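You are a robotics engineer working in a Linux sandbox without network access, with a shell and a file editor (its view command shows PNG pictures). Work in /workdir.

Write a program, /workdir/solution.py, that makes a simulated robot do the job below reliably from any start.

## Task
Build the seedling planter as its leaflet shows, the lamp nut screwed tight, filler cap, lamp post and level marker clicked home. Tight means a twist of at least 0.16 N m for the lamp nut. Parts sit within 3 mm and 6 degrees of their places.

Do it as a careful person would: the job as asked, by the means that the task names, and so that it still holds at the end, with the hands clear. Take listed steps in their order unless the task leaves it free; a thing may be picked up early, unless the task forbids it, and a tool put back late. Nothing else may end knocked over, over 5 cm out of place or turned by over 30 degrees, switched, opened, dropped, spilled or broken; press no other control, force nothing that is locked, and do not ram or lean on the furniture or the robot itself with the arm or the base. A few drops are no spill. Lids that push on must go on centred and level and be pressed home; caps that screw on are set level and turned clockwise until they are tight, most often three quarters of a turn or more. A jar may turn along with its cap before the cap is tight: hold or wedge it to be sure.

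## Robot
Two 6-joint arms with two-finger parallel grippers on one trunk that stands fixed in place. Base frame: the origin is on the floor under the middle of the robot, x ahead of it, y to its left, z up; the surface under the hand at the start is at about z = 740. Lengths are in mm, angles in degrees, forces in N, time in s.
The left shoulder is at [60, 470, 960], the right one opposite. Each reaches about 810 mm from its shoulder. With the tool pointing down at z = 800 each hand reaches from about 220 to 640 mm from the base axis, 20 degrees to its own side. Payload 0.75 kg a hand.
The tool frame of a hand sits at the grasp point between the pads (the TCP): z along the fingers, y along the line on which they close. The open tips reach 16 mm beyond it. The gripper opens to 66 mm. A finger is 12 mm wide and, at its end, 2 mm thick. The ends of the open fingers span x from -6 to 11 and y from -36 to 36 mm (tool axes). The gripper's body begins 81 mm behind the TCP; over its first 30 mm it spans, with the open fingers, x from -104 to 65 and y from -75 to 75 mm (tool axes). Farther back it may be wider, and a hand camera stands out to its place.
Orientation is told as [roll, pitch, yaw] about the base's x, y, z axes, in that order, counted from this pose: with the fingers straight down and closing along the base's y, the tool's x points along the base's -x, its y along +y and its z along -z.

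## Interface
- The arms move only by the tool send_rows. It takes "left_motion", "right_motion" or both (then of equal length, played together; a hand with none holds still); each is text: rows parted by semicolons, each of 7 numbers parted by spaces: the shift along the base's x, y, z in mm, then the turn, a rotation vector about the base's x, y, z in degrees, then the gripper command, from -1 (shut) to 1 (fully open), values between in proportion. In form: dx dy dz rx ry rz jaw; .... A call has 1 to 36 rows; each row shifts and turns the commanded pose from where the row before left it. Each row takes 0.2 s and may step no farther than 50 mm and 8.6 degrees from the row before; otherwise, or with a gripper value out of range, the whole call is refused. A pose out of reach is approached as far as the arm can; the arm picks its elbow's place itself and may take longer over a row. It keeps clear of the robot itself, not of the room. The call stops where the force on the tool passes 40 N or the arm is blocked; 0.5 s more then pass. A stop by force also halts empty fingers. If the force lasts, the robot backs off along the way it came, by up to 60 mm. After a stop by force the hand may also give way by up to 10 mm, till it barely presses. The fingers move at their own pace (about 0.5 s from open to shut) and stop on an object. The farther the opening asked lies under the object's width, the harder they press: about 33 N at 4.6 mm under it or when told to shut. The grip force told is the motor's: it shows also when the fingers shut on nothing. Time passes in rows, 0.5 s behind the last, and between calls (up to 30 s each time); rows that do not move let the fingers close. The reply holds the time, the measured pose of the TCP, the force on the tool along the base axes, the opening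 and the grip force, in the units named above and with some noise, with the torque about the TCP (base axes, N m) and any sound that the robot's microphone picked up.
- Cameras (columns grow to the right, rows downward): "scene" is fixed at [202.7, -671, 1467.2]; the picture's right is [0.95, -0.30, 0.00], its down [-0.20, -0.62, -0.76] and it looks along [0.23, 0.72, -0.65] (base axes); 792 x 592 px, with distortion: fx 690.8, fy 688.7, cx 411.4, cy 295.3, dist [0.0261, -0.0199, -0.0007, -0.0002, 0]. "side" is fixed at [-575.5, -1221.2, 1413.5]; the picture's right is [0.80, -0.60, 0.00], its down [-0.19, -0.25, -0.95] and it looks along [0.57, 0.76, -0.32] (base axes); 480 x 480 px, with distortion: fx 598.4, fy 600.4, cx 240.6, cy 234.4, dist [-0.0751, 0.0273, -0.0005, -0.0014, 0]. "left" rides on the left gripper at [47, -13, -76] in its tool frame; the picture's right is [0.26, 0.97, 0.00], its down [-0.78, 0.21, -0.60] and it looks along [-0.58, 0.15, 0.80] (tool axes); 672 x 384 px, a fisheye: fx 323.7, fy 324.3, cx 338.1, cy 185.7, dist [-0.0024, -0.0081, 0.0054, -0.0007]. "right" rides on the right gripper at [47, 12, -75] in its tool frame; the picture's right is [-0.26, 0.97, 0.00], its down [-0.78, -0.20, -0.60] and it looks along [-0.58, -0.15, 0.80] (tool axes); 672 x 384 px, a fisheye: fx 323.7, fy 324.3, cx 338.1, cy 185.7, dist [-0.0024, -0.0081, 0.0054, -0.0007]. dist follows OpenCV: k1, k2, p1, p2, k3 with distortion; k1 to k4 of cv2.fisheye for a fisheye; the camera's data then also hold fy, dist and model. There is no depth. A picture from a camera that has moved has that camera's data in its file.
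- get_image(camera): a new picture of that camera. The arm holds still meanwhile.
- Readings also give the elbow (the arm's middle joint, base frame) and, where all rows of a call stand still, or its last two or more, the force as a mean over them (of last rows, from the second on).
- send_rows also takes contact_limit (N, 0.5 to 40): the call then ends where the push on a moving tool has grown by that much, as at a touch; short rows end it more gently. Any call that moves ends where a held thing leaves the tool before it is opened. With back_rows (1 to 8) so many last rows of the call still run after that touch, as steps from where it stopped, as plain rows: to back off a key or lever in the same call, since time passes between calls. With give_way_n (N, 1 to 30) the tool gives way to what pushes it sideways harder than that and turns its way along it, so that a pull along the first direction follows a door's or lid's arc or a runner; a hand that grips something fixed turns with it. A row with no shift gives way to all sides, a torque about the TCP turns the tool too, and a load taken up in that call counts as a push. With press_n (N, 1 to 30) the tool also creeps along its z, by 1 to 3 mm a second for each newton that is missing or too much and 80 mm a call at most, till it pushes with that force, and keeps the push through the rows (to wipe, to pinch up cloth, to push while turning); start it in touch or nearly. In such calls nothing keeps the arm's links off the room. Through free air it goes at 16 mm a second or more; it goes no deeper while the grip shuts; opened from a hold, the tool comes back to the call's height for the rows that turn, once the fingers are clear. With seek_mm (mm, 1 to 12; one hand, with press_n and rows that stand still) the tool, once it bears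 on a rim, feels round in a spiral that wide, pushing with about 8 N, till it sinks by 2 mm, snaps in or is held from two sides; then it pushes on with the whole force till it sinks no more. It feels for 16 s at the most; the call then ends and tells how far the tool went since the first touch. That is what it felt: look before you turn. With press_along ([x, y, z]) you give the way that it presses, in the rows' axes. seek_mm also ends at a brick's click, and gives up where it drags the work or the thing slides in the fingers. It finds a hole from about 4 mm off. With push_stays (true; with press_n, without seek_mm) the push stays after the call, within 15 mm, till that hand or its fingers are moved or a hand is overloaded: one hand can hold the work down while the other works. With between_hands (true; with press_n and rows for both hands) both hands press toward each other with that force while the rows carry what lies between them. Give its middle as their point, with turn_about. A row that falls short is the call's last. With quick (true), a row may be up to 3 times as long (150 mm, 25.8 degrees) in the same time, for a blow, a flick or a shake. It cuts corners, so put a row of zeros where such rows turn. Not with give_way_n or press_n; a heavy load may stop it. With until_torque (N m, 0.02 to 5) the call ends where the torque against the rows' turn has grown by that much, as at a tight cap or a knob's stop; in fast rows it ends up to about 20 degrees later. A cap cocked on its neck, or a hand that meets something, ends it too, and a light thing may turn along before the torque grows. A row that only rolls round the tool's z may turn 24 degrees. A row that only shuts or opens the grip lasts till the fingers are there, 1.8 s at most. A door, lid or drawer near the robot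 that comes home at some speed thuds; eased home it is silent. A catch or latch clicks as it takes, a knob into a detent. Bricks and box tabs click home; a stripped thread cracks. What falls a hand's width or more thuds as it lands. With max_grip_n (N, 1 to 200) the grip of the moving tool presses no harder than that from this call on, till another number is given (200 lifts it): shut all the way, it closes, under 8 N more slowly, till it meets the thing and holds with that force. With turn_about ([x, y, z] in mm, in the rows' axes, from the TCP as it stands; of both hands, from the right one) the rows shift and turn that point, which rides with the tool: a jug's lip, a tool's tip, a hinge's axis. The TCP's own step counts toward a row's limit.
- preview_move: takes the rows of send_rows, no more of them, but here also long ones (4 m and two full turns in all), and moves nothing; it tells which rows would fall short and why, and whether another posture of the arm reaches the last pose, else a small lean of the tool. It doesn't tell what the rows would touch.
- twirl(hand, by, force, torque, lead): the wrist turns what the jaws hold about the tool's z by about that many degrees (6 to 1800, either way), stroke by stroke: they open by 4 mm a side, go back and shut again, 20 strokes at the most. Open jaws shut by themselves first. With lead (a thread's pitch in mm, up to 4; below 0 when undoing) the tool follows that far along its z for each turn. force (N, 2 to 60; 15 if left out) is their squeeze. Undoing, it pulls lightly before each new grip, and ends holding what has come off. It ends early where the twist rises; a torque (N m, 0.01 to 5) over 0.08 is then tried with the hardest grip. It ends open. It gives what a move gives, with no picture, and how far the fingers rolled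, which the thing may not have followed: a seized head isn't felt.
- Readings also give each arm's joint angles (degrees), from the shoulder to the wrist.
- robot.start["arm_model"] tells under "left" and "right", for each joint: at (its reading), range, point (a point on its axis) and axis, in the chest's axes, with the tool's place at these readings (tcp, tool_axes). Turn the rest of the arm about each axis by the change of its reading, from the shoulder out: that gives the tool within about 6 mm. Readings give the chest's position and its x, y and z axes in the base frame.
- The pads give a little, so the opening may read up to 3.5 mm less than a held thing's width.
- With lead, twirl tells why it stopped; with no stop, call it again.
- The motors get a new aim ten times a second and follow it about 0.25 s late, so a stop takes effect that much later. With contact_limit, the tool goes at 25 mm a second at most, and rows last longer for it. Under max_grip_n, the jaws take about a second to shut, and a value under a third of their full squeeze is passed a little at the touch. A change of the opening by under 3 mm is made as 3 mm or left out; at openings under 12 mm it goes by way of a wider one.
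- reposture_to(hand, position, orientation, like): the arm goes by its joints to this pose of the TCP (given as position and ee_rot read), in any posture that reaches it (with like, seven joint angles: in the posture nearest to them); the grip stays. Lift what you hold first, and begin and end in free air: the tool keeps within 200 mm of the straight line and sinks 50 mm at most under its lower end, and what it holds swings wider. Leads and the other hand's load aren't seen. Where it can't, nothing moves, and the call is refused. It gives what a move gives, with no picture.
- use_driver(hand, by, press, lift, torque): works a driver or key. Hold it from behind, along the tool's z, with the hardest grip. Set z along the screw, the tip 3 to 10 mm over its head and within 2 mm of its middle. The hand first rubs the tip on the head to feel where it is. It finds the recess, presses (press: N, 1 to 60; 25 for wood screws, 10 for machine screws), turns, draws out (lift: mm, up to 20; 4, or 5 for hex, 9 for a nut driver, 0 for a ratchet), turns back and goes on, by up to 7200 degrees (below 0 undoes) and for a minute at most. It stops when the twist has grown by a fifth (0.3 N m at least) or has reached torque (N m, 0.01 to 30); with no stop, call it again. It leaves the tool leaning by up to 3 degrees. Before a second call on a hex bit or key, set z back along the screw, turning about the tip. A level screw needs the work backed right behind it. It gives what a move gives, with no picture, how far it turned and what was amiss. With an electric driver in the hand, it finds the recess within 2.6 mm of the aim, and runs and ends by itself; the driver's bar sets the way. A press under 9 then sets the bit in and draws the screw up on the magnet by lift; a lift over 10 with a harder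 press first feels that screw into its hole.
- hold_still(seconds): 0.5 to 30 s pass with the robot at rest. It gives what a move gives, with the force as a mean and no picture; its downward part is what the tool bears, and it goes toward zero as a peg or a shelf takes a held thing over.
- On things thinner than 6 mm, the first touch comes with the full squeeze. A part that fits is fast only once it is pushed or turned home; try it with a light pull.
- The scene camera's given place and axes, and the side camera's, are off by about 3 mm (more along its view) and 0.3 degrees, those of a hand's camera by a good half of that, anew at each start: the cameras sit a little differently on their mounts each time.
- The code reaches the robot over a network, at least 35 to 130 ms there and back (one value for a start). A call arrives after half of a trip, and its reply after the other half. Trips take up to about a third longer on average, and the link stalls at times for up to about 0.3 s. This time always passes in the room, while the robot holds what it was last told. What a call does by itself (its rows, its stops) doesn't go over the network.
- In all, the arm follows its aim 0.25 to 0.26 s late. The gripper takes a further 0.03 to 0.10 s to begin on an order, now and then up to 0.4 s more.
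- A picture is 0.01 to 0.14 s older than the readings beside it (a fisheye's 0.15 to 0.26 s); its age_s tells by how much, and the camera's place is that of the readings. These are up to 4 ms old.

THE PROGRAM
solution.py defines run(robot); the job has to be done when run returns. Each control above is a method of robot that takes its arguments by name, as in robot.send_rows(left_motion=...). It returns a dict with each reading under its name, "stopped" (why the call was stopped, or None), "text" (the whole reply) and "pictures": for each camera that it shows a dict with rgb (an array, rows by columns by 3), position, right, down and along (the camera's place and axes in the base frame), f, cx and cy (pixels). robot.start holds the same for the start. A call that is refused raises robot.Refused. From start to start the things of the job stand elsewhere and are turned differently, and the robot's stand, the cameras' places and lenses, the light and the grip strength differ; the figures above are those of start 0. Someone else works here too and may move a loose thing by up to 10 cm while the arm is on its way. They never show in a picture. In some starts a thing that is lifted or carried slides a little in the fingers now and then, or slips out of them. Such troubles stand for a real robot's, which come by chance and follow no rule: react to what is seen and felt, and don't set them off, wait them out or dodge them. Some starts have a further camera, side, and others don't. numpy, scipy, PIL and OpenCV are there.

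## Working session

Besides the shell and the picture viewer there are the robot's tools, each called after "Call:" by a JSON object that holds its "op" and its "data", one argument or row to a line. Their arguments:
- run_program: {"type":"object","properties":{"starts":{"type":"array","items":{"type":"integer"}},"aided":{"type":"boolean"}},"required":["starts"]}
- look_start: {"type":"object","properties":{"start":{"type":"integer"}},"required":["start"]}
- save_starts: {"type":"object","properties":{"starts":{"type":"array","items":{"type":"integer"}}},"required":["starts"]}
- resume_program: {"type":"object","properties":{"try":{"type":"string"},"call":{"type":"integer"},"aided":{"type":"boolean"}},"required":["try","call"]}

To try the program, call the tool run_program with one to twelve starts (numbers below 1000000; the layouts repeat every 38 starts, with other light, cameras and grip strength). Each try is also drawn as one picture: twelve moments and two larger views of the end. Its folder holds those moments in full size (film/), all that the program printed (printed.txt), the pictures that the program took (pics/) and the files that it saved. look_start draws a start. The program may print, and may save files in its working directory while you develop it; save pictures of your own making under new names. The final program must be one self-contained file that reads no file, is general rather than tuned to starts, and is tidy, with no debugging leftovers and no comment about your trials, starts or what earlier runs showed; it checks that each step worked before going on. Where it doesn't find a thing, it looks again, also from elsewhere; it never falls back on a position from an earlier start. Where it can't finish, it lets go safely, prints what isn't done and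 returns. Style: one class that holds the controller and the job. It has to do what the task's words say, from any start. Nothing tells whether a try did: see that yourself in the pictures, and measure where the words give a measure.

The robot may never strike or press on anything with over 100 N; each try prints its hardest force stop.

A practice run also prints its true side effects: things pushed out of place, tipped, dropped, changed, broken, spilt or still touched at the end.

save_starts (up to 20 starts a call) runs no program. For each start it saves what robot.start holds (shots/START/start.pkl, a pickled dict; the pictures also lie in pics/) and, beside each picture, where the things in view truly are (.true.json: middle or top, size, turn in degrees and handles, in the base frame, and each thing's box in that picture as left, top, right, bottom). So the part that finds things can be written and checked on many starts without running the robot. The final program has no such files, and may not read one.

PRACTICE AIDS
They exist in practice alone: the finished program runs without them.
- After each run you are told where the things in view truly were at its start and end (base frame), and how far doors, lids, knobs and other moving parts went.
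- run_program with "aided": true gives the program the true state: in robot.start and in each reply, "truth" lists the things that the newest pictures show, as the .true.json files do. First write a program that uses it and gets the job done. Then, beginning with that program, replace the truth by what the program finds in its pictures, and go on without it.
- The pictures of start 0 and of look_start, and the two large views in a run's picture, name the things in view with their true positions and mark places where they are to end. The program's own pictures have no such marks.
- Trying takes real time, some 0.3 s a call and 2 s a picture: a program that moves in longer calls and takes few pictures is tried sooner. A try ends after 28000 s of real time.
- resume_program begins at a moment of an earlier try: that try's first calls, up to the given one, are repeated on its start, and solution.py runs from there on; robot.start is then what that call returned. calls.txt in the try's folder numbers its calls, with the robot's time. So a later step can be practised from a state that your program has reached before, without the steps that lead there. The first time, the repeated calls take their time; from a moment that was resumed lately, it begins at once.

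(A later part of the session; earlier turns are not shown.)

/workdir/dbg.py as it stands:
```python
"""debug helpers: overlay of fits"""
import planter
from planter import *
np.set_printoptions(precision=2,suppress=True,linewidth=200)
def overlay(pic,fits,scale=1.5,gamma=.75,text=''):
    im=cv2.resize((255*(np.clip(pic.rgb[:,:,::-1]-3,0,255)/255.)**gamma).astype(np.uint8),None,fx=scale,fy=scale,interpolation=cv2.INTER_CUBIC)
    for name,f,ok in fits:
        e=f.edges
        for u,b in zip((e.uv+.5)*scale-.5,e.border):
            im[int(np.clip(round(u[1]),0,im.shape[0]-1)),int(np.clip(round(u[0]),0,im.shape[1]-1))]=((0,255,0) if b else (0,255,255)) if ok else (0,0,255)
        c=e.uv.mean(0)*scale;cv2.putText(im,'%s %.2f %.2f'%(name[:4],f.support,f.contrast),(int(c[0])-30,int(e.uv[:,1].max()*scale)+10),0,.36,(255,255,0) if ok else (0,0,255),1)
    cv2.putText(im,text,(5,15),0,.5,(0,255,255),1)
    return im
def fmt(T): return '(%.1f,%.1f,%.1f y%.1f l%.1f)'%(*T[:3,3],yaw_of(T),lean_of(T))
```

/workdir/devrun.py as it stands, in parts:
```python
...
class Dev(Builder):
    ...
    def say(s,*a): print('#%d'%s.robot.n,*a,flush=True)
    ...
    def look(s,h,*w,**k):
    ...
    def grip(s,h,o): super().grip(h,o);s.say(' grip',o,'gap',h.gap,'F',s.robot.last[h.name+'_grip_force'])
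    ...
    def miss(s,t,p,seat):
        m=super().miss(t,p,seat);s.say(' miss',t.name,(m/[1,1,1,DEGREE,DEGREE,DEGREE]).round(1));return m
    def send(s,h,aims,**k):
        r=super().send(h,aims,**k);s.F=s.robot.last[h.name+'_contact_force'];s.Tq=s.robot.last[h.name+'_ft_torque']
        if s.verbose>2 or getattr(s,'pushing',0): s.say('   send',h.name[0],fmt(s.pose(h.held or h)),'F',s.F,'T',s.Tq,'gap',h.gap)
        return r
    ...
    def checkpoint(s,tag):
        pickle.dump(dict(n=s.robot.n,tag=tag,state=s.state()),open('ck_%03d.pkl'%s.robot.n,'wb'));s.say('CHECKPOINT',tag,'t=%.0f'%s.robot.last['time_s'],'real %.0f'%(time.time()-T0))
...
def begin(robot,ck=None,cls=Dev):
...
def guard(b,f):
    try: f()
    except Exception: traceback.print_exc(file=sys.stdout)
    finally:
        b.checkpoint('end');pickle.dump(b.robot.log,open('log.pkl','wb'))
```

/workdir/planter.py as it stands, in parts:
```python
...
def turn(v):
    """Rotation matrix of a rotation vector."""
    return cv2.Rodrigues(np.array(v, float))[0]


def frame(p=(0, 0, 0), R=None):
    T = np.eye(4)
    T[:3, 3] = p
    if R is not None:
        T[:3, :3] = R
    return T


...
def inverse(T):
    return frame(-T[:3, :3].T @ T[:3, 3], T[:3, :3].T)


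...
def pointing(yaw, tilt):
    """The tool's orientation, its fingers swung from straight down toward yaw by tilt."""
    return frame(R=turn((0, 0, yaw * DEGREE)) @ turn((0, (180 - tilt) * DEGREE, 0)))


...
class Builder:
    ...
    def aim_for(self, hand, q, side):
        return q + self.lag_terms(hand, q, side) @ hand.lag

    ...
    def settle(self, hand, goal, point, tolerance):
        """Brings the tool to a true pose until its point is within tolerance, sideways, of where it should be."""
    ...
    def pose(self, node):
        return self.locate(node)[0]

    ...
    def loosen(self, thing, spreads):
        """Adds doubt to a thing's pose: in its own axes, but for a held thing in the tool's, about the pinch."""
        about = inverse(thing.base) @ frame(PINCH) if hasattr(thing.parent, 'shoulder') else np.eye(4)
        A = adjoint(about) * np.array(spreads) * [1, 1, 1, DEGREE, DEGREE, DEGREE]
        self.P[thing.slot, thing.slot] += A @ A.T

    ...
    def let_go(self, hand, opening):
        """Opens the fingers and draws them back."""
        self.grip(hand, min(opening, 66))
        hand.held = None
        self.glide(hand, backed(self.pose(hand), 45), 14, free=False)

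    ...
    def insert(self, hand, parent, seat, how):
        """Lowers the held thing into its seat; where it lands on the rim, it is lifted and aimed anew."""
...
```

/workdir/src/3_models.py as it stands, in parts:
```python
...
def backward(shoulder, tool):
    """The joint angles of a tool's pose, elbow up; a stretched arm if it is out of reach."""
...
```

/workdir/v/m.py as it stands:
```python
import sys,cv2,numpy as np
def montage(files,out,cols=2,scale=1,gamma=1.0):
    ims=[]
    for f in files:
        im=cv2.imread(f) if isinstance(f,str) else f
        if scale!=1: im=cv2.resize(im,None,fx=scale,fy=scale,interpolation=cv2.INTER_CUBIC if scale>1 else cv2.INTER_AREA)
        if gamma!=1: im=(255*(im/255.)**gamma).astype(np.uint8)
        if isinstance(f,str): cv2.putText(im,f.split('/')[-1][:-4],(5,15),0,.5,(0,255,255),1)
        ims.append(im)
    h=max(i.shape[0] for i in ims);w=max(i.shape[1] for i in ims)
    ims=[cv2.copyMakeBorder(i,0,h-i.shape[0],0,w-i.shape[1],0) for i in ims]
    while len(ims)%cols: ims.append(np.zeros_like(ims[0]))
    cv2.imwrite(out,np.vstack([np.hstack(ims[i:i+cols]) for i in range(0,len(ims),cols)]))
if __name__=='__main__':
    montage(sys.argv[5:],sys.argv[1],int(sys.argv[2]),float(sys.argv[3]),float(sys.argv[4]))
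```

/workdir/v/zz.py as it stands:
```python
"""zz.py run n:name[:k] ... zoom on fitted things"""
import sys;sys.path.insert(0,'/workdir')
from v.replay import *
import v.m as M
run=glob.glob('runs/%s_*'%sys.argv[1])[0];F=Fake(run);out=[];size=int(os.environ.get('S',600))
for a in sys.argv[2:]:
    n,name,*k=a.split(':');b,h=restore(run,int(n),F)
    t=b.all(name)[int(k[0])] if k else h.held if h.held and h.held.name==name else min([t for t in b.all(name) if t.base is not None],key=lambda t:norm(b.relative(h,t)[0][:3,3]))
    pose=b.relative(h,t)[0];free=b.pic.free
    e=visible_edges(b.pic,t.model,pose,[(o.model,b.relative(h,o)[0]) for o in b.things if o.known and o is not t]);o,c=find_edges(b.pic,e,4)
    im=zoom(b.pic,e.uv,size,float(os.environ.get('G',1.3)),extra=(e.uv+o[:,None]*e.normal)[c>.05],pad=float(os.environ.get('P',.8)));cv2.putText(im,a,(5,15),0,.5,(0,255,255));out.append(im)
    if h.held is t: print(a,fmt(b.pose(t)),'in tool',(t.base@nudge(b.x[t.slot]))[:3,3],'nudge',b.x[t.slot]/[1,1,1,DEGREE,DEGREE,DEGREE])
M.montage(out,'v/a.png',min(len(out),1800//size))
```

```bash
cd /workdir && cat runs/024_start1/printed.txt | cut -c1-220
```

```text
#510 roll 24 q6 17.5 lag 0.27 (390.9,-57.3,969.8 y-144.5 l178.6) F [12.8, 16.8, 3.2] T [-0.31, 0.02, 0.05] gap 28.1 None
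#511 roll 24 q6 41.7 lag 0.07 (390.7,-57.7,969.8 y-168.7 l178.6) F [-1.0, -0.6, -5.2] T [0.29, -0.25, 0.03] gap 27.4 None
#512 roll 24 q6 65.5 lag 0.20 (390.9,-58.2,969.7 y167.3 l178.6) F [14.0, 17.6, 6.2] T [-0.53, 0.11, 0.05] gap 27.4 None
#513 roll 24 q6 89.3 lag 0.45 (390.7,-58.4,969.6 y143.6 l178.6) F [13.9, 17.8, 5.9] T [-0.54, 0.2, 0.06] gap 27.4 None
#514 roll 24 q6 113.5 lag 0.24 (390.5,-58.6,969.6 y119.4 l178.5) F [9.2, 11.2, 0.4] T [-0.12, 0.1, 0.06] gap 27.4 None
#515 roll 24 q6 137.6 lag 0.14 (390.1,-58.9,969.5 y95.3 l178.6) F [-4.0, -5.1, -10.2] T [0.36, -0.36, 0.04] gap 27.4 None
#516  look r nut[0.63/0.55/27] d=[ 0.4  0.5  0.7  0.1 -0.1 -0. ]
#516  miss nut [ 0.3 -1.   5.5 -3.1  1.2 51.1]
#517  grip 50 gap 50.0 F 0.1
#519 roll -280 q6 -141.6 lag -0.64 (391.1,-58.9,972.5 y14.4 l178.4) F [3.1, 3.1, -1.3] T [0.06, -0.13, -0.02] gap 50.0 None
#520  look r nut[1.00/0.72/55] d=[-0.   0.4  0.1  0.7 -1.1  0.1] head[0.88/0.50/56] d=[-0.3 -0.2  0.4  0.  -0.1  0.2]
#520  miss nut [ 0.3 -0.5  5.5 -1.9  0.6 51.2]
#521  grip 0 gap 28.4 F 33.1
#522 roll 24 q6 -118.4 lag 0.11 (390.3,-58.5,972.7 y-8.7 l178.4) F [10.1, 12.7, 4.5] T [-0.42, 0.28, 0.05] gap 28.4 None
#523 roll 24 q6 -94.5 lag 0.18 (389.9,-58.7,972.7 y-32.7 l178.6) F [-4.7, -4.2, -1.1] T [-0.18, -0.04, 0.05] gap 28.4 None
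#524 roll 24 q6 -70.6 lag 0.28 (389.9,-58.7,972.7 y-56.6 l178.7) F [0.2, 0.2, -0.1] T [-0.25, 0.11, 0.02] gap 28.4 None
#525 roll 24 q6 -46.6 lag 0.35 (390.0,-58.5,972.6 y-80.6 l178.6) F [4.6, 5.0, 0.7] T [-0.08, 0.17, 0.07] gap 28.4 None
#526 roll 24 q6 -22.8 lag 0.50 (389.8,-58.5,972.7 y-104.4 l178.6) F [5.0, 6.8, 1.7] T [-0.18, 0.15, 0.08] gap 28.4 None
#527 roll 24 q6 1.4 lag 0.30 (389.8,-58.3,972.7 y-128.6 l178.5) F [3.8, 3.6, -0.5] T [-0.16, -0.08, 0.09] gap 28.4 None
#528 roll 24 q6 25.4 lag 0.31 (389.7,-58.0,972.6 y-152.6 l178.4) F [0.3, 2.5, -0.1] T [0.09, -0.22, 0.08] gap 28.4 None
#529 roll 24 q6 49.5 lag 0.23 (389.6,-57.8,972.5 y-176.6 l178.4) F [2.3, 3.0, 0.6] T [0.08, -0.13, 0.02] gap 28.4 None
#530 roll 24 q6 73.2 lag 0.53 (389.7,-57.7,972.5 y159.7 l178.2) F [11.4, 14.7, 5.5] T [-0.36, 0.23, 0.06] gap 28.4 None
#531 roll 24 q6 97.4 lag 0.29 (389.9,-57.8,972.5 y135.4 l178.1) F [11.9, 15.2, 7.0] T [-0.25, 0.35, 0.05] gap 28.4 None
#532 roll 24 q6 121.3 lag 0.39 (389.9,-57.9,972.6 y111.5 l178.1) F [-2.3, -2.2, -0.7] T [0.26, -0.31, 0.05] gap 28.4 None
#533 roll 24 q6 145.3 lag 0.39 (390.2,-57.8,972.5 y87.6 l178.0) F [5.2, 6.4, 0.9] T [0.11, -0.12, 0.06] gap 28.4 None
#534  look r nut[0.95/0.82/28] d=[-0.1 -0.1 -0.   0.1  0.   0. ] head[0.85/0.71/58] d=[ 0.1 -0.2 -0.1 -0.1 -0.1  0.1]
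#534  miss nut [ 0.2 -0.6  5.5 -1.9  0.6 51.2]
#535  grip 50 gap 50.4 F 0.1
#537 roll -280 q6 -133.9 lag -0.42 (391.3,-58.4,975.5 y6.7 l178.0) F [8.9, 11.1, 4.1] T [-0.06, 0.18, -0.03] gap 50.4 None
#538  look r nut[1.00/0.84/55] d=[-0.1  0.3 -0.2  0.  -0.4  0.1] head[0.93/0.44/58] d=[-0.2 -0.1  0.1  0.   0.1  0.1]
#538  miss nut [ 0.  -0.4  5.3 -1.7  0.3 51.2]
#539  grip 0 gap 28.8 F 33.5
#540 roll 24 q6 -110.5 lag 0.19 (391.1,-58.9,975.3 y-16.7 l178.1) F [6.6, 6.7, 1.6] T [-0.27, 0.23, 0.09] gap 28.8 None
#541 roll 24 q6 -86.6 lag 0.31 (390.8,-59.4,975.3 y-40.6 l178.3) F [-7.6, -11.0, -3.3] T [0.23, -0.17, 0.08] gap 28.8 None
#542 roll 24 q6 -62.6 lag 0.37 (390.7,-59.7,975.0 y-64.6 l178.4) F [-8.7, -10.4, -1.9] T [0.34, -0.24, 0.04] gap 28.8 None
#543 roll 24 q6 -38.7 lag 0.38 (389.7,-60.0,975.1 y-88.6 l178.6) F [-4.1, -4.7, -0.2] T [-0.12, -0.08, 0.08] gap 28.8 None
#544 roll 24 q6 -14.5 lag 0.19 (389.4,-59.7,974.9 y-112.7 l178.6) F [-5.4, -5.8, 0.0] T [0.14, -0.26, 0.04] gap 28.4 None
#545 roll 24 q6 9.5 lag 0.19 (388.8,-59.1,975.0 y-136.7 l178.6) F [-5.1, -3.6, -0.8] T [-0.05, -0.18, 0.04] gap 28.4 None
#546 roll 24 q6 33.4 lag 0.27 (388.3,-58.7,974.9 y-160.6 l178.3) F [-5.9, -5.4, 0.4] T [-0.31, -0.08, 0.11] gap 28.4 None
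#547 roll 24 q6 57.4 lag 0.36 (388.1,-57.9,974.8 y175.6 l178.2) F [3.4, 6.4, 2.5] T [-0.42, 0.22, 0.05] gap 28.4 None
#548 roll 24 q6 81.6 lag 0.09 (388.4,-57.0,974.8 y151.3 l177.9) F [10.3, 14.5, 7.4] T [-0.4, 0.28, 0.06] gap 28.4 None
#549 roll 24 q6 105.6 lag 0.16 (388.7,-56.5,974.8 y127.4 l177.7) F [8.3, 11.2, 5.0] T [-0.15, 0.17, 0.04] gap 28.4 None
#550 roll 24 q6 129.5 lag 0.24 (389.6,-56.4,974.8 y103.5 l177.6) F [-3.7, -3.0, -0.5] T [0.4, -0.29, 0.05] gap 28.4 None
#551 roll 24 q6 153.2 lag 0.51 (390.2,-56.6,974.8 y79.8 l177.6) F [3.0, 5.7, 0.2] T [-0.08, -0.08, 0.06] gap 28.4 None
#552  look r nut[1.00/0.85/30] d=[-0.1 -0.3 -0.2 -0.  -0.1  0.1] head[0.96/0.79/58] d=[ 0.  -0.2  0.  -0.  -0.   0.1]
#552  miss nut [ 0.2 -0.4  5.1 -1.6  0.2 51.2]
#553  grip 50 gap 50.4 F 0.1
#555 roll -280 q6 -125.6 lag -0.70 (391.1,-58.7,976.8 y-1.6 l177.9) F [8.3, 10.2, 4.1] T [-0.24, 0.2, -0.03] gap 50.4 None
#556  look r nut[0.79/0.62/52] d=[ 0.1  0.2 -0.5  0.  -0.2 -0. ] head[0.84/0.65/82] d=[-0.1 -0.1  0.  -0.   0.  -0. ]
#556  miss nut [ 0.1 -0.2  4.6 -1.5 -0.  51.2]
#557  grip 0 gap 28.8 F 32.8
#558 roll 24 q6 -102.5 lag 0.22 (390.8,-58.9,976.5 y-24.6 l177.9) F [-11.0, -13.3, -4.2] T [0.37, -0.25, 0.08] gap 28.8 None
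#559 roll 24 q6 -78.7 lag 0.47 (390.6,-59.2,976.6 y-48.3 l178.0) F [-11.0, -13.0, -3.7] T [0.31, -0.42, 0.05] gap 28.8 None
#560 roll 24 q6 -54.8 lag 0.57 (390.4,-59.6,976.6 y-72.2 l178.3) F [-9.7, -12.8, -3.1] T [0.23, -0.43, 0.03] gap 28.8 None
#561 roll 24 q6 -30.8 lag 0.49 (390.2,-59.6,976.7 y-96.4 l178.4) F [-3.8, -5.0, 0.2] T [0.06, -0.22, 0.04] gap 28.8 None
#562 roll 24 q6 -6.6 lag 0.36 (389.4,-59.3,976.5 y-120.5 l178.4) F [-1.8, 0.4, 1.6] T [-0.4, -0.15, 0.06] gap 28.8 None
#563 roll 24 q6 17.4 lag 0.35 (389.0,-59.0,976.6 y-144.5 l178.4) F [-4.5, -4.2, 0.5] T [-0.03, -0.26, 0.05] gap 28.8 None
#564 roll 24 q6 41.3 lag 0.44 (389.0,-58.1,976.5 y-168.4 l178.2) F [8.1, 12.1, 9.7] T [-0.65, 0.13, 0.06] gap 28.8 None
#565 roll 24 q6 65.2 lag 0.51 (388.9,-57.7,976.4 y167.7 l178.1) F [-2.8, -1.1, 0.4] T [-0.12, -0.14, 0.04] gap 28.8 None
#566 roll 24 q6 89.1 lag 0.59 (389.0,-57.7,976.4 y143.8 l177.9) F [-1.6, 0.5, -1.0] T [-0.16, 0.05, 0.07] gap 28.8 None
#567 roll 24 q6 113.3 lag 0.46 (389.5,-57.4,976.4 y119.7 l177.5) F [1.2, 2.9, 0.7] T [0.22, -0.04, 0.01] gap 28.8 None
#568 roll 24 q6 137.7 lag -0.02 (389.6,-57.1,976.6 y95.3 l177.6) F [-7.4, -8.1, -1.4] T [0.28, -0.25, 0.06] gap 28.8 None
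#569  look r nut[0.96/0.74/33] d=[ 0.  -0.5 -0.5  0.  -0.1 -0. ] head[0.77/0.52/47] d=[ 0.2 -0.1  0.1  0.   0.  -0. ]
#569  miss nut [ 0.3 -0.4  4.1 -1.5 -0.1 51.2]
#570  grip 50 gap 50.0 F 0.1
#572 roll -280 q6 -141.7 lag -0.55 (391.3,-58.8,977.9 y14.6 l177.7) F [-0.6, -1.4, -0.7] T [0.21, -0.05, -0.02] gap 50.0 None
#573  look r nut[1.00/0.93/51] d=[-0.1  0.3 -0.3  0.1 -0.3  0.1] head[0.90/0.52/56] d=[-0.2 -0.  -0.  -0.   0.   0.1]
#573  miss nut [ 0.2 -0.2  3.8 -1.2 -0.3 51.2]
#574  grip 0 gap 28.4 F 32.9
#574 CHECKPOINT turned t=1012 real 310
#575  grip 50 gap 50.4 F 0.0
inf
#578  look r nut[0.77/0.63/56] d=[ 0.3  0.2 -0.4  0.3  0.2 -0. ] head[0.91/0.60/139] d=[-0.   0.4 -0.   0.  -0.  -0. ]
#578  miss nut [ 0.3 -0.3  3.5 -1.   0.  51.2]
#578 CHECKPOINT end t=1021 real 322
```

```bash
cd /workdir && G=1.4 P=1.6 S=600 python v/zz.py 024 520:nut 538:nut 556:nut 573:nut 578:nut 569:nut
```

```text
Traceback (most recent call last):
  File "/workdir/v/zz.py", line 7, in <module>
    n,name,*k=a.split(':');b,h=restore(run,int(n),F)
                               ~~~~~~~^^^^^^^^^^^^^^
  File "/workdir/v/replay.py", line 16, in restore
    c=pickle.load(open('%s/ov/%03d.pkl'%(run,n),'rb'));b=Dev.__new__(Dev);b.__dict__.update(c['state']);b.robot=fake or Fake(run);b.robot.n=n
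                  ~~~~^^^^^^^^^^^^^^^^^^^^^^^^^^^^^^^
FileNotFoundError: [Errno 2] No such file or directory: 'runs/024_start1/ov/520.pkl'
```

View /workdir/v/a.png

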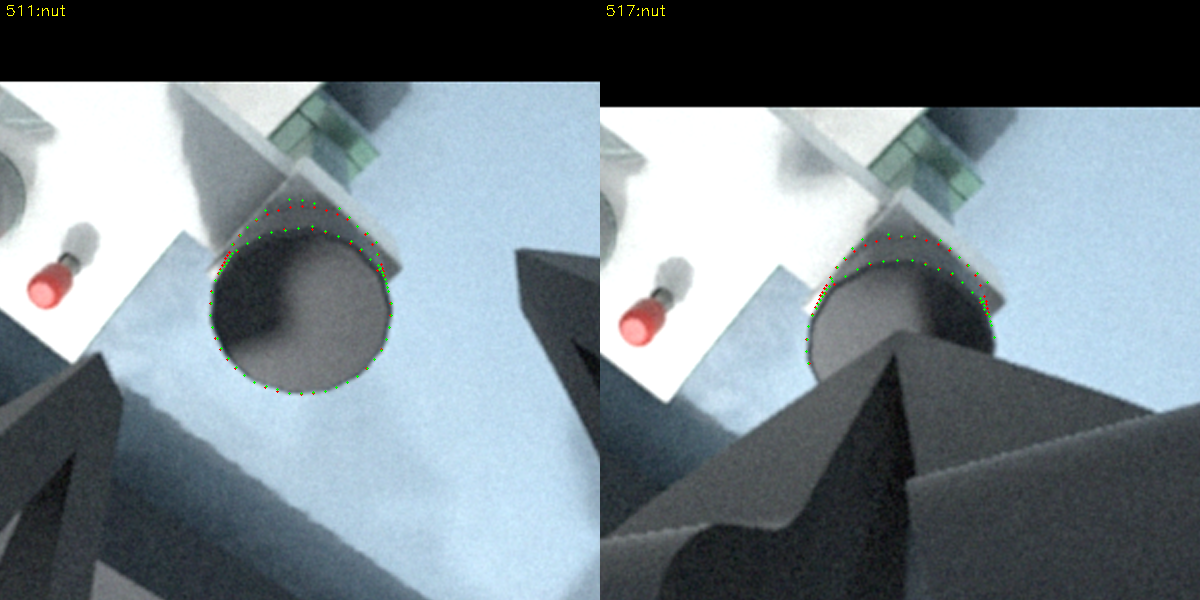

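```bash
cd /workdir && ls runs/024_start1/ov runs/024_start1/pics | head -40; python v/m.py v/a.png 2 0.9 1 runs/024_start1/ov/520.jpg runs/024_start1/ov/556.jpg runs/024_start1/ov/573.jpg runs/024_start1/ov/578.jpg; cat v/z.py | head -20
```

```text
runs/024_start1/ov:
516.jpg
520.jpg
534.jpg
538.jpg
552.jpg
556.jpg
569.jpg
573.jpg
578.jpg

runs/024_start1/pics:
580_right.json
580_right.png
587_right.json
587_right.png
591_right.json
591_right.png
605_right.json
605_right.png
610_right.json
610_right.png
624_right.json
624_right.png
628_right.json
628_right.png
642_right.json
642_right.png
646_right.json
646_right.png
651_right.json
651_right.png
import sys,cv2,numpy as np
def zoom(f,x0,y0,x1,y1,s,gamma=.8,grid=20):
    im=cv2.imread(f) if isinstance(f,str) else f
    im=cv2.resize(im[y0:y1,x0:x1],None,fx=s,fy=s,interpolation=cv2.INTER_CUBIC)
    im=(255*(im/255.)**gamma).astype(np.uint8)
    if grid:
        for x in range((x0//grid+1)*grid,x1,grid):
            X=int((x-x0+.5)*s);cv2.line(im,(X,0),(X,8),(0,255,255));cv2.putText(im,str(x),(X-12,20),0,.4,(0,255,255))
        for y in range((y0//grid+1)*grid,y1,grid):
            Y=int((y-y0+.5)*s);cv2.line(im,(0,Y),(8,Y),(0,255,255));cv2.putText(im,str(y),(10,Y+4),0,.4,(0,255,255))
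    return im
if __name__=='__main__':
    a=sys.argv
    cv2.imwrite(a[1],zoom(a[2],*map(int,a[3:7]),float(a[7]),float(a[8]) if len(a)>8 else .8))
```

View /workdir/v/a.png

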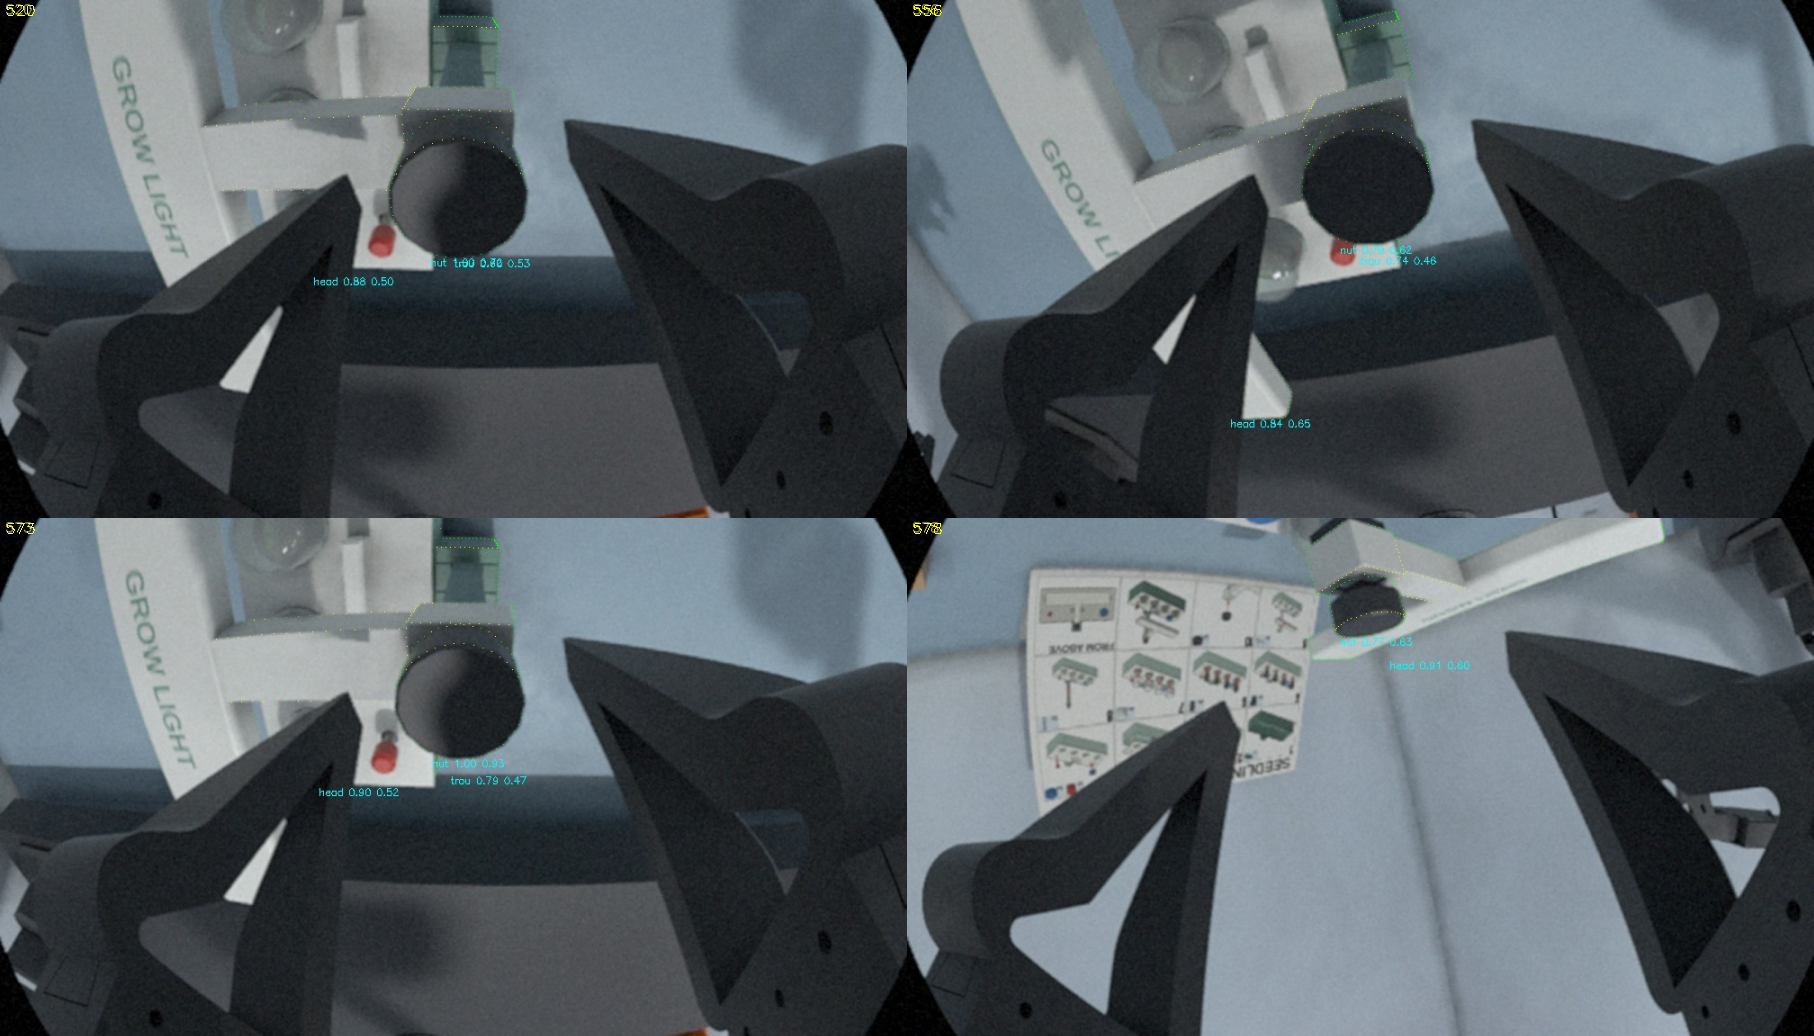

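```bash
cd /workdir && cat > solution.py <<'EOF'
import sys;sys.path.insert(0,'/workdir')
from devrun import *
def run(robot):
    b=begin(robot,'/workdir/runs/022_start1/ck_509.pkl');b.verbose=2
    def f():
        t=b.the('nut');how=FITTINGS['nut'][0];post=b.the('post');hand=b.hands[1];head=b.the('head')
        def roll(q,to,step=8.3,**k):
            by=to*DEGREE-backward(hand.shoulder,hand.aim)[5];n=int(abs(by)/step/DEGREE)+1
            hand.side=np.r_[0,0,0,0,0,np.sign(by)]
            q6=backward(hand.shoulder,hand.aim)[5]
            aims=[b.aim_for(hand,np.r_[q[:5],q6+by*(i+1)/n],0*hand.side) for i in range(n)]
            for a,i in zip(aims,range(n)): a[5]=q6+by*(i+1)/n
            ok=b.send(hand,aims+aims[-1:],**k)
            a=backward(hand.shoulder,hand.aim)
            b.say('roll',to,'q6 %.1f lag %.2f'%(hand.q[5]/DEGREE,(a-hand.q)[5]/DEGREE),fmt(b.pose(hand)),'F',b.F,'T',b.Tq,'gap',hand.gap,b.robot.last.get('heard'))
            return ok
        q=hand.q.copy()
        for stroke in range(9):
            ok=roll(q,150,until_torque=0.1)
            if not ok: break
            if hand.held:
                b.put(t,post,inverse(b.pose(post))@b.pose(t),[1,1,2,1,1,0]);hand.held=None
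            b.grip(hand,44)
            tool=b.pose(hand);tool=frame((0,0,0),None)@tool
            roll(q,-145)
            b.loosen(t,[.3,.3,2,.3,.3,0])
            b.look(hand,t,head);b.miss(t,post,how.seat)
            goal=b.pose(t)@frame((0,0,21))@pointing(0,0)
            goal=goal@frame(R=turn((0,0,np.arctan2(*(inverse(goal)@b.pose(hand))[[1,0],0]))))
            b.settle(hand,goal,PINCH,.7);q=hand.q.copy()
            b.grip(hand,0)
            b.checkpoint('stroke')
        b.checkpoint('rose')
        for k in range(24):
            roll(hand.q if k==0 else q,hand.q[5]/DEGREE+3)
            if k==0: q=hand.q.copy()
            if abs(b.Tq[2])>.8: break
        b.let_go(hand,50)
        b.loosen(t,[.3,.3,2,.3,.3,0])
        b.look(hand,t,head);b.miss(t,post,how.seat)
    guard(b,f)
EOF
```

```text
(no output)
```

Call:
{"op": "resume_program", "data": {
  "try": "022_start1",
  "call": 509,
  "aided": true
}}

```text
start 1: the program ran to its end; ended at 1095 s after 82 calls; force stops 0; side effects: none; picture: runs/025_start1/film.png
truly, at the start (base frame, mm): planter trough middle [574.0, 36.0, 771.0], turned -99.0 degrees; water pump middle [397.0, 163.0, 765.0], turned -114.0 degrees; level float middle [413.0, 79.0, 782.0], turned -77.0 degrees; planter deck middle [548.0, 278.0, 757.0], turned 5.0 degrees; net pot middle [342.0, 301.0, 760.0], turned -106.0 degrees; seedling plug middle [372.0, 385.0, 770.0], turned -111.0 degrees; grow dome middle [338.0, -269.0, 760.0], turned -130.0 degrees; net pot middle [489.0, 405.0, 760.0], turned -110.0 degrees; seedling plug middle [528.0, 489.0, 770.0], turned -38.0 degrees; grow dome middle [416.0, -371.0, 760.0], turned -126.0 degrees; net pot middle [596.0, 399.0, 760.0], turned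 -66.0 degrees; seedling plug middle [607.0, 509.0, 770.0], turned -2.0 degrees; grow dome middle [567.0, -377.0, 760.0], turned -73.0 degrees; net pot middle [777.0, 364.0, 760.0], turned -95.0 degrees; seedling plug middle [694.0, 472.0, 770.0], turned 53.0 degrees; grow dome middle [752.0, -351.0, 760.0], turned -87.0 degrees
truly, at the end (base frame, mm): planter trough middle [397.0, 4.0, 771.0], turned 179.0 degrees; level float middle [292.0, -6.0, 788.0], turned -78.0 degrees; planter deck middle [397.0, 23.0, 813.0], turned 179.0 degrees; net pot middle [292.0, 47.0, 794.0], turned -106.0 degrees; seedling plug middle [292.0, 47.0, 806.0], turned -111.0 degrees; grow dome middle [292.0, 48.0, 826.0], turned -132.0 degrees; net pot middle [361.0, 47.0, 794.0], turned -106.0 degrees; seedling plug middle [361.0, 47.0, 806.0], turned -35.0 degrees; grow dome middle [361.0, 47.0, 826.0], turned -154.0 degrees; net pot middle [432.0, 44.0, 794.0], turned -68.0 degrees; seedling plug middle [431.0, 43.0, 806.0], turned -2.0 degrees; grow dome middle [432.0, 44.0, 826.0], turned -91.0 degrees; net pot middle [503.0, 43.0, 794.0], turned -111.0 degrees; seedling plug middle [504.0, 42.0, 806.0], turned 67.0 degrees; grow dome middle [503.0, 43.0, 826.0], turned -23.0 degrees; grow lamp middle [397.0, -1.0, 931.0], turned 179.0 degrees
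5.8 y136.7 l179.2) F [-3.5, -6.0, 0.2] T [0.19, -0.16, 0.33] gap 28.4 None
#574 roll 99.27644464310282 q6 97.0 lag 2.29 (389.3,-56.8,965.8 y136.0 l179.2) F [-4.5, -6.3, -0.4] T [0.04, -0.15, 0.32] gap 28.4 None
#575 roll 99.98313366666237 q6 97.7 lag 2.29 (389.3,-56.8,965.8 y135.3 l179.3) F [-4.0, -6.9, 0.1] T [0.05, -0.15, 0.3] gap 28.4 None
#576 roll 100.68992705474372 q6 98.5 lag 2.23 (389.3,-56.8,965.9 y134.5 l179.2) F [-4.2, -7.5, 0.0] T [0.11, -0.18, 0.27] gap 28.4 None
#577 roll 101.45795011532708 q6 99.1 lag 2.39 (389.3,-56.8,965.8 y133.9 l179.2) F [-4.5, -6.8, -0.6] T [0.1, -0.22, 0.3] gap 28.4 None
#578 roll 102.06300332395084 q6 99.8 lag 2.29 (389.3,-56.8,965.9 y133.2 l179.2) F [-5.5, -7.0, -0.2] T [0.1, -0.15, 0.36] gap 28.4 None
#579 roll 102.77008130298786 q6 100.4 lag 2.39 (389.3,-56.7,965.9 y132.6 l179.2) F [-5.0, -7.1, -0.6] T [0.12, -0.19, 0.36] gap 28.4 None
#580 roll 103.3830268261735 q6 100.9 lag 2.50 (389.3,-56.7,965.9 y132.1 l179.2) F [2.4, 2.3, 0.7] T [-0.11, -0.05, 0.36] gap 28.4 None
#581 roll 103.88244930892753 q6 101.4 lag 2.50 (389.3,-56.7,965.9 y131.6 l179.2) F [2.0, 2.0, 0.2] T [-0.05, -0.08, 0.39] gap 28.4 None
#582 roll 104.38695977488557 q6 102.1 lag 2.33 (389.3,-56.7,965.9 y130.9 l179.2) F [-4.3, -6.0, -0.4] T [0.12, -0.18, 0.37] gap 28.4 None
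#583 roll 105.05703952683687 q6 102.5 lag 2.60 (389.3,-56.7,965.9 y130.5 l179.2) F [2.5, 2.6, 1.8] T [-0.08, -0.07, 0.35] gap 28.4 None
#584 roll 105.46075923420582 q6 103.1 lag 2.39 (389.3,-56.7,965.9 y129.9 l179.2) F [2.6, 1.7, 0.1] T [-0.05, -0.09, 0.4] gap 28.4 None
#585 roll 106.06640589784315 q6 103.6 lag 2.49 (389.3,-56.6,965.9 y129.4 l179.2) F [1.7, 2.1, 0.9] T [-0.06, -0.05, 0.37] gap 28.4 None
#586 roll 106.57840369706965 q6 104.2 lag 2.39 (389.3,-56.6,965.9 y128.8 l179.2) F [1.6, 1.6, -0.3] T [-0.09, -0.1, 0.34] gap 28.4 None
#587 roll 107.18419087812542 q6 104.7 lag 2.50 (389.3,-56.6,965.9 y128.3 l179.2) F [2.5, 1.2, 0.5] T [-0.11, -0.07, 0.36] gap 28.4 None
#588 roll 107.68114130694087 q6 105.2 lag 2.50 (389.3,-56.6,965.9 y127.8 l179.2) F [1.5, 2.5, 1.3] T [-0.15, -0.07, 0.36] gap 28.4 None
#589  grip 50 gap 50.4 F 0.0
#590    drive r 5 mv [ -0.1   1.4 -11.2   0.    9.8   0.1] err [ 0.    0.16  0.38  0.04 -0.1  -0.67] tcp [-0.4 -0.3 -3.4] C F[-16.9, -20.4, -9.0] gap 50.4
#591  look r nut[1.00/0.91/48] d=[ 0.5 -0.7 -1.2  0.2  0.  -0. ] !head[0.38/0.36/78] d=[ 0.5 -0.2 -0.   0.   0.  -0. ]
#591  miss nut [-0.4 -0.6  0.5 -0.3  0.1 39.4]
#591 CHECKPOINT end t=1095 real 613
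```

```bash
cd /workdir && cat runs/025_start1/printed.txt | cut -c1-260
```

```text
#510 roll 150 q6 149.5 lag 0.51 (390.3,-58.5,969.7 y83.5 l179.3) F [-7.9, -9.7, -6.1] T [0.24, -0.41, 0.04] gap 27.4 None
#511  grip 44 gap 44.3 F 0.0
#513 roll -145 q6 -144.6 lag -0.44 (391.2,-56.9,972.7 y17.6 l178.8) F [6.8, 9.0, 4.0] T [-0.19, 0.24, -0.02] gap 44.3 None
#514  look r nut[0.92/0.69/56] d=[ 0.4  0.8  0.8  0.6 -0.8  0.1] head[0.86/0.48/57] d=[-0.3 -0.5 -0.1 -0.1 -0.1  0.2]
#514  miss nut [-0.1 -0.8  5.7 -1.9  0.3 39.4]
#515    drive r 1 mv [-0.4 -0.3  0.9  1.1 -0.7 -0.4] err [-0.01  0.05 -0.21 -0.05  0.24  0.09] tcp [ 0.1 -0.3  0.6] 
#516  grip 0 gap 28.8 F 33.4
#516 CHECKPOINT stroke t=911 real 57
#518 roll 150 q6 149.8 lag 0.22 (390.6,-57.3,969.2 y82.9 l178.4) F [10.2, 14.3, 6.7] T [-0.33, 0.07, 0.06] gap 28.1 None
#519  grip 44 gap 44.3 F 0.1
#521 roll -145 q6 -144.7 lag -0.34 (390.5,-58.3,970.5 y17.2 l178.5) F [-0.7, -2.7, -3.0] T [0.15, -0.08, -0.04] gap 44.3 None
#522  look r nut[0.88/0.64/56] d=[-0.1  0.  -0.4  0.5 -0.6  0. ] head[0.91/0.52/59] d=[ 0.1 -0.3 -0.1 -0.  -0.   0. ]
#522  miss nut [-0.3 -0.6  5.3 -1.2 -0.  39.4]
#523    drive r 1 mv [ 0.1  0.5 -0.8 -0.3  0.6  0.1] err [ 0.03  0.19 -0.55  0.1   0.51 -0.03] tcp [-0.4  0.5  1.1] 
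#524    drive r 1 mv [-0.  -0.2  0.6 -0.1 -0.5  0. ] err [ 0.07 -0.06  0.27 -0.25 -0.2   0.28] tcp [-0.  -0.3 -0.9] 
#525  grip 0 gap 28.1 F 32.9
#525 CHECKPOINT stroke t=940 real 135
#527 roll 150 q6 149.7 lag 0.32 (390.8,-57.2,968.3 y83.2 l179.4) F [-2.2, -2.5, 0.1] T [0.06, -0.19, 0.05] gap 27.7 None
#528  grip 44 gap 43.6 F 0.1
#530 roll -145 q6 -145.0 lag 0.04 (390.6,-58.1,968.6 y17.8 l179.2) F [6.4, 8.7, 3.5] T [-0.31, 0.13, -0.04] gap 43.6 None
#531  look r nut[0.89/0.59/55] d=[ 0.2  0.5 -0.8  0.3 -0.3  0. ] head[0.88/0.53/57] d=[-0.   0.3  0.   0.   0.   0. ]
#531  miss nut [-0.5 -0.3  4.5 -0.8 -0.1 39.4]
#532  grip 0 gap 28.1 F 32.8
#532 CHECKPOINT stroke t=962 real 198
#534 roll 150 q6 149.5 lag 0.49 (390.4,-57.7,967.5 y83.3 l179.3) F [-4.2, -4.1, 0.4] T [0.02, -0.27, 0.05] gap 27.7 None
#535  grip 44 gap 43.9 F 0.0
#537 roll -145 q6 -144.8 lag -0.19 (390.8,-57.6,969.3 y17.6 l179.2) F [9.5, 12.8, 4.6] T [-0.28, 0.11, -0.04] gap 43.9 None
#538  look r nut[0.89/0.65/55] d=[-0.2  0.1 -0.6 -0.  -0.1  0.1] head[0.91/0.51/58] d=[-0.2  0.   0.   0.  -0.   0.1]
#538  miss nut [-0.5 -0.4  3.8 -0.7 -0.3 39.4]
#539  grip 0 gap 28.8 F 33.0
#539 CHECKPOINT stroke t=985 real 261
#541 roll 150 q6 149.5 lag 0.51 (390.7,-56.9,969.0 y83.3 l179.2) F [6.0, 7.6, 2.5] T [-0.2, -0.1, 0.09] gap 28.4 None
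#542  grip 44 gap 44.6 F 0.1
#544 roll -145 q6 -145.0 lag -0.01 (390.6,-57.3,969.9 y17.8 l179.2) F [5.8, 6.8, 2.3] T [-0.19, 0.23, -0.06] gap 44.6 None
#545  look r nut[0.96/0.73/51] d=[-0.1  0.1 -0.8  0.2  0.1  0. ] head[0.79/0.48/58] d=[ 0. -0. -0. -0. -0. -0.]
#545  miss nut [-0.6 -0.4  3.  -0.5 -0.1 39.4]
#546    drive r 1 mv [ 0.   0.2  0.1 -0.2 -0.1  0. ] err [ 0.01  0.07 -0.08  0.05  0.04  0.02] tcp [-0.1  0.3 -0.3] 
#547  grip 0 gap 27.7 F 32.5
#547 CHECKPOINT stroke t=1009 real 323
#549 roll 150 q6 149.5 lag 0.49 (390.2,-57.0,965.9 y83.4 l179.4) F [1.3, 2.0, -2.6] T [-0.17, 0.23, 0.04] gap 27.4 None
#550  grip 44 gap 44.6 F 0.1
#552 roll -145 q6 -144.6 lag -0.36 (390.8,-57.6,968.5 y17.4 l179.4) F [-7.7, -8.9, -6.0] T [0.18, -0.22, -0.04] gap 44.6 None
#553  look r nut[0.89/0.67/53] d=[ 0.1  0.  -0.5  0.   0.1 -0. ] head[0.86/0.47/58] d=[ 0.2  0.1 -0.  -0.  -0.  -0. ]
#553  miss nut [-0.7 -0.5  2.5 -0.5 -0.1 39.4]
#554  grip 0 gap 28.8 F 33.3
#554 CHECKPOINT stroke t=1031 real 379
#556 roll 150 q6 150.1 lag -0.15 (390.4,-56.6,968.3 y82.8 l179.5) F [-8.6, -9.6, -6.5] T [0.36, -0.21, 0.05] gap 28.4 None
#557  grip 44 gap 44.6 F 0.0
#559 roll -145 q6 -144.7 lag -0.29 (390.8,-57.7,970.3 y17.5 l179.4) F [0.2, 0.1, -1.1] T [-0.01, 0.08, -0.02] gap 44.6 None
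#560  look r nut[1.00/0.80/50] d=[-0.2 -0.  -0.8  0.1  0.   0.1] head[0.88/0.50/59] d=[-0.1 -0.   0.  -0.   0.   0. ]
#560  miss nut [-0.8 -0.6  1.7 -0.4  0.  39.4]
#561    drive r 1 mv [ 0.  -0.4  1.4 -0.1 -1.4 -0. ] err [-0.02  0.33 -0.69 -0.09  0.42  0.06] tcp [1.  0.4 0.6] 
#562    drive r 1 mv [ 0.  -0.3  0.7  0.1 -0.4 -0.1] err [-0.01 -0.04  0.12 -0.09 -0.02  0.07] tcp [ 0.1 -0.5 -0.2] 
#563  grip 0 gap 28.4 F 33.0
#563 CHECKPOINT stroke t=1056 real 448
   #564 send_rows STOP stopped in row 30 (right hand): the torque grew by the amount asked; the commanded pose is now the measured one []
#564 roll 150 q6 88.3 lag -0.02 (389.4,-56.9,965.7 y144.7 l179.3) F [-8.9, -9.6, -0.7] T [0.22, -0.34, -0.27] gap 28.4 None
#564 CHECKPOINT rose t=1067 real 498
#565 roll 91.2831206350276 q6 89.4 lag 1.92 (389.4,-56.8,965.7 y143.6 l179.3) F [-4.8, -6.7, -1.0] T [0.2, -0.28, 0.29] gap 28.4 None
#566 roll 92.36528370468007 q6 90.3 lag 2.09 (389.4,-56.9,965.7 y142.7 l179.3) F [-3.2, -6.3, -0.1] T [0.27, -0.3, 0.26] gap 28.4 None
#567 roll 93.27642802079843 q6 91.3 lag 1.99 (389.4,-56.9,965.7 y141.7 l179.3) F [-4.9, -6.9, -0.2] T [0.13, -0.2, 0.3] gap 28.4 None
#568 roll 94.2863684180415 q6 92.2 lag 2.13 (389.4,-56.9,965.7 y140.8 l179.2) F [-4.8, -7.3, 0.2] T [0.07, -0.21, 0.25] gap 28.4 None
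#569 roll 95.15889439561492 q6 93.1 lag 2.09 (389.4,-56.9,965.8 y139.9 l179.2) F [-4.3, -5.8, 0.2] T [0.12, -0.2, 0.3] gap 28.4 None
#570 roll 96.06842559730822 q6 93.9 lag 2.19 (389.4,-56.9,965.8 y139.1 l179.3) F [-5.4, -5.6, 0.0] T [0.13, -0.26, 0.33] gap 28.4 None
#571 roll 96.87616496837576 q6 94.7 lag 2.22 (389.4,-56.8,965.8 y138.3 l179.2) F [-4.3, -6.8, -0.3] T [0.16, -0.2, 0.33] gap 28.4 None
#572 roll 97.65466105444715 q6 95.5 lag 2.19 (389.3,-56.9,965.8 y137.5 l179.2) F [-4.9, -6.2, 0.7] T [0.13, -0.13, 0.26] gap 28.4 None
#573 roll 98.46169937090825 q6 96.3 lag 2.19 (389.3,-56.8,965.8 y136.7 l179.2) F [-3.5, -6.0, 0.2] T [0.19, -0.16, 0.33] gap 28.4 None
#574 roll 99.27644464310282 q6 97.0 lag 2.29 (389.3,-56.8,965.8 y136.0 l179.2) F [-4.5, -6.3, -0.4] T [0.04, -0.15, 0.32] gap 28.4 None
#575 roll 99.98313366666237 q6 97.7 lag 2.29 (389.3,-56.8,965.8 y135.3 l179.3) F [-4.0, -6.9, 0.1] T [0.05, -0.15, 0.3] gap 28.4 None
#576 roll 100.68992705474372 q6 98.5 lag 2.23 (389.3,-56.8,965.9 y134.5 l179.2) F [-4.2, -7.5, 0.0] T [0.11, -0.18, 0.27] gap 28.4 None
#577 roll 101.45795011532708 q6 99.1 lag 2.39 (389.3,-56.8,965.8 y133.9 l179.2) F [-4.5, -6.8, -0.6] T [0.1, -0.22, 0.3] gap 28.4 None
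#578 roll 102.06300332395084 q6 99.8 lag 2.29 (389.3,-56.8,965.9 y133.2 l179.2) F [-5.5, -7.0, -0.2] T [0.1, -0.15, 0.36] gap 28.4 None
#579 roll 102.77008130298786 q6 100.4 lag 2.39 (389.3,-56.7,965.9 y132.6 l179.2) F [-5.0, -7.1, -0.6] T [0.12, -0.19, 0.36] gap 28.4 None
#580 roll 103.3830268261735 q6 100.9 lag 2.50 (389.3,-56.7,965.9 y132.1 l179.2) F [2.4, 2.3, 0.7] T [-0.11, -0.05, 0.36] gap 28.4 None
#581 roll 103.88244930892753 q6 101.4 lag 2.50 (389.3,-56.7,965.9 y131.6 l179.2) F [2.0, 2.0, 0.2] T [-0.05, -0.08, 0.39] gap 28.4 None
#582 roll 104.38695977488557 q6 102.1 lag 2.33 (389.3,-56.7,965.9 y130.9 l179.2) F [-4.3, -6.0, -0.4] T [0.12, -0.18, 0.37] gap 28.4 None
#583 roll 105.05703952683687 q6 102.5 lag 2.60 (389.3,-56.7,965.9 y130.5 l179.2) F [2.5, 2.6, 1.8] T [-0.08, -0.07, 0.35] gap 28.4 None
#584 roll 105.46075923420582 q6 103.1 lag 2.39 (389.3,-56.7,965.9 y129.9 l179.2) F [2.6, 1.7, 0.1] T [-0.05, -0.09, 0.4] gap 28.4 None
#585 roll 106.06640589784315 q6 103.6 lag 2.49 (389.3,-56.6,965.9 y129.4 l179.2) F [1.7, 2.1, 0.9] T [-0.06, -0.05, 0.37] gap 28.4 None
#586 roll 106.57840369706965 q6 104.2 lag 2.39 (389.3,-56.6,965.9 y128.8 l179.2) F [1.6, 1.6, -0.3] T [-0.09, -0.1, 0.34] gap 28.4 None
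#587 roll 107.18419087812542 q6 104.7 lag 2.50 (389.3,-56.6,965.9 y128.3 l179.2) F [2.5, 1.2, 0.5] T [-0.11, -0.07, 0.36] gap 28.4 None
#588 roll 107.68114130694087 q6 105.2 lag 2.50 (389.3,-56.6,965.9 y127.8 l179.2) F [1.5, 2.5, 1.3] T [-0.15, -0.07, 0.36] gap 28.4 None
#589  grip 50 gap 50.4 F 0.0
#590    drive r 5 mv [ -0.1   1.4 -11.2   0.    9.8   0.1] err [ 0.    0.16  0.38  0.04 -0.1  -0.67] tcp [-0.4 -0.3 -3.4] C F[-16.9, -20.4, -9.0] gap 50.4
#591  look r nut[1.00/0.91/48] d=[ 0.5 -0.7 -1.2  0.2  0.  -0. ] !head[0.38/0.36/78] d=[ 0.5 -0.2 -0.   0.   0.  -0. ]
#591  miss nut [-0.4 -0.6  0.5 -0.3  0.1 39.4]
#591 CHECKPOINT end t=1095 real 613
```

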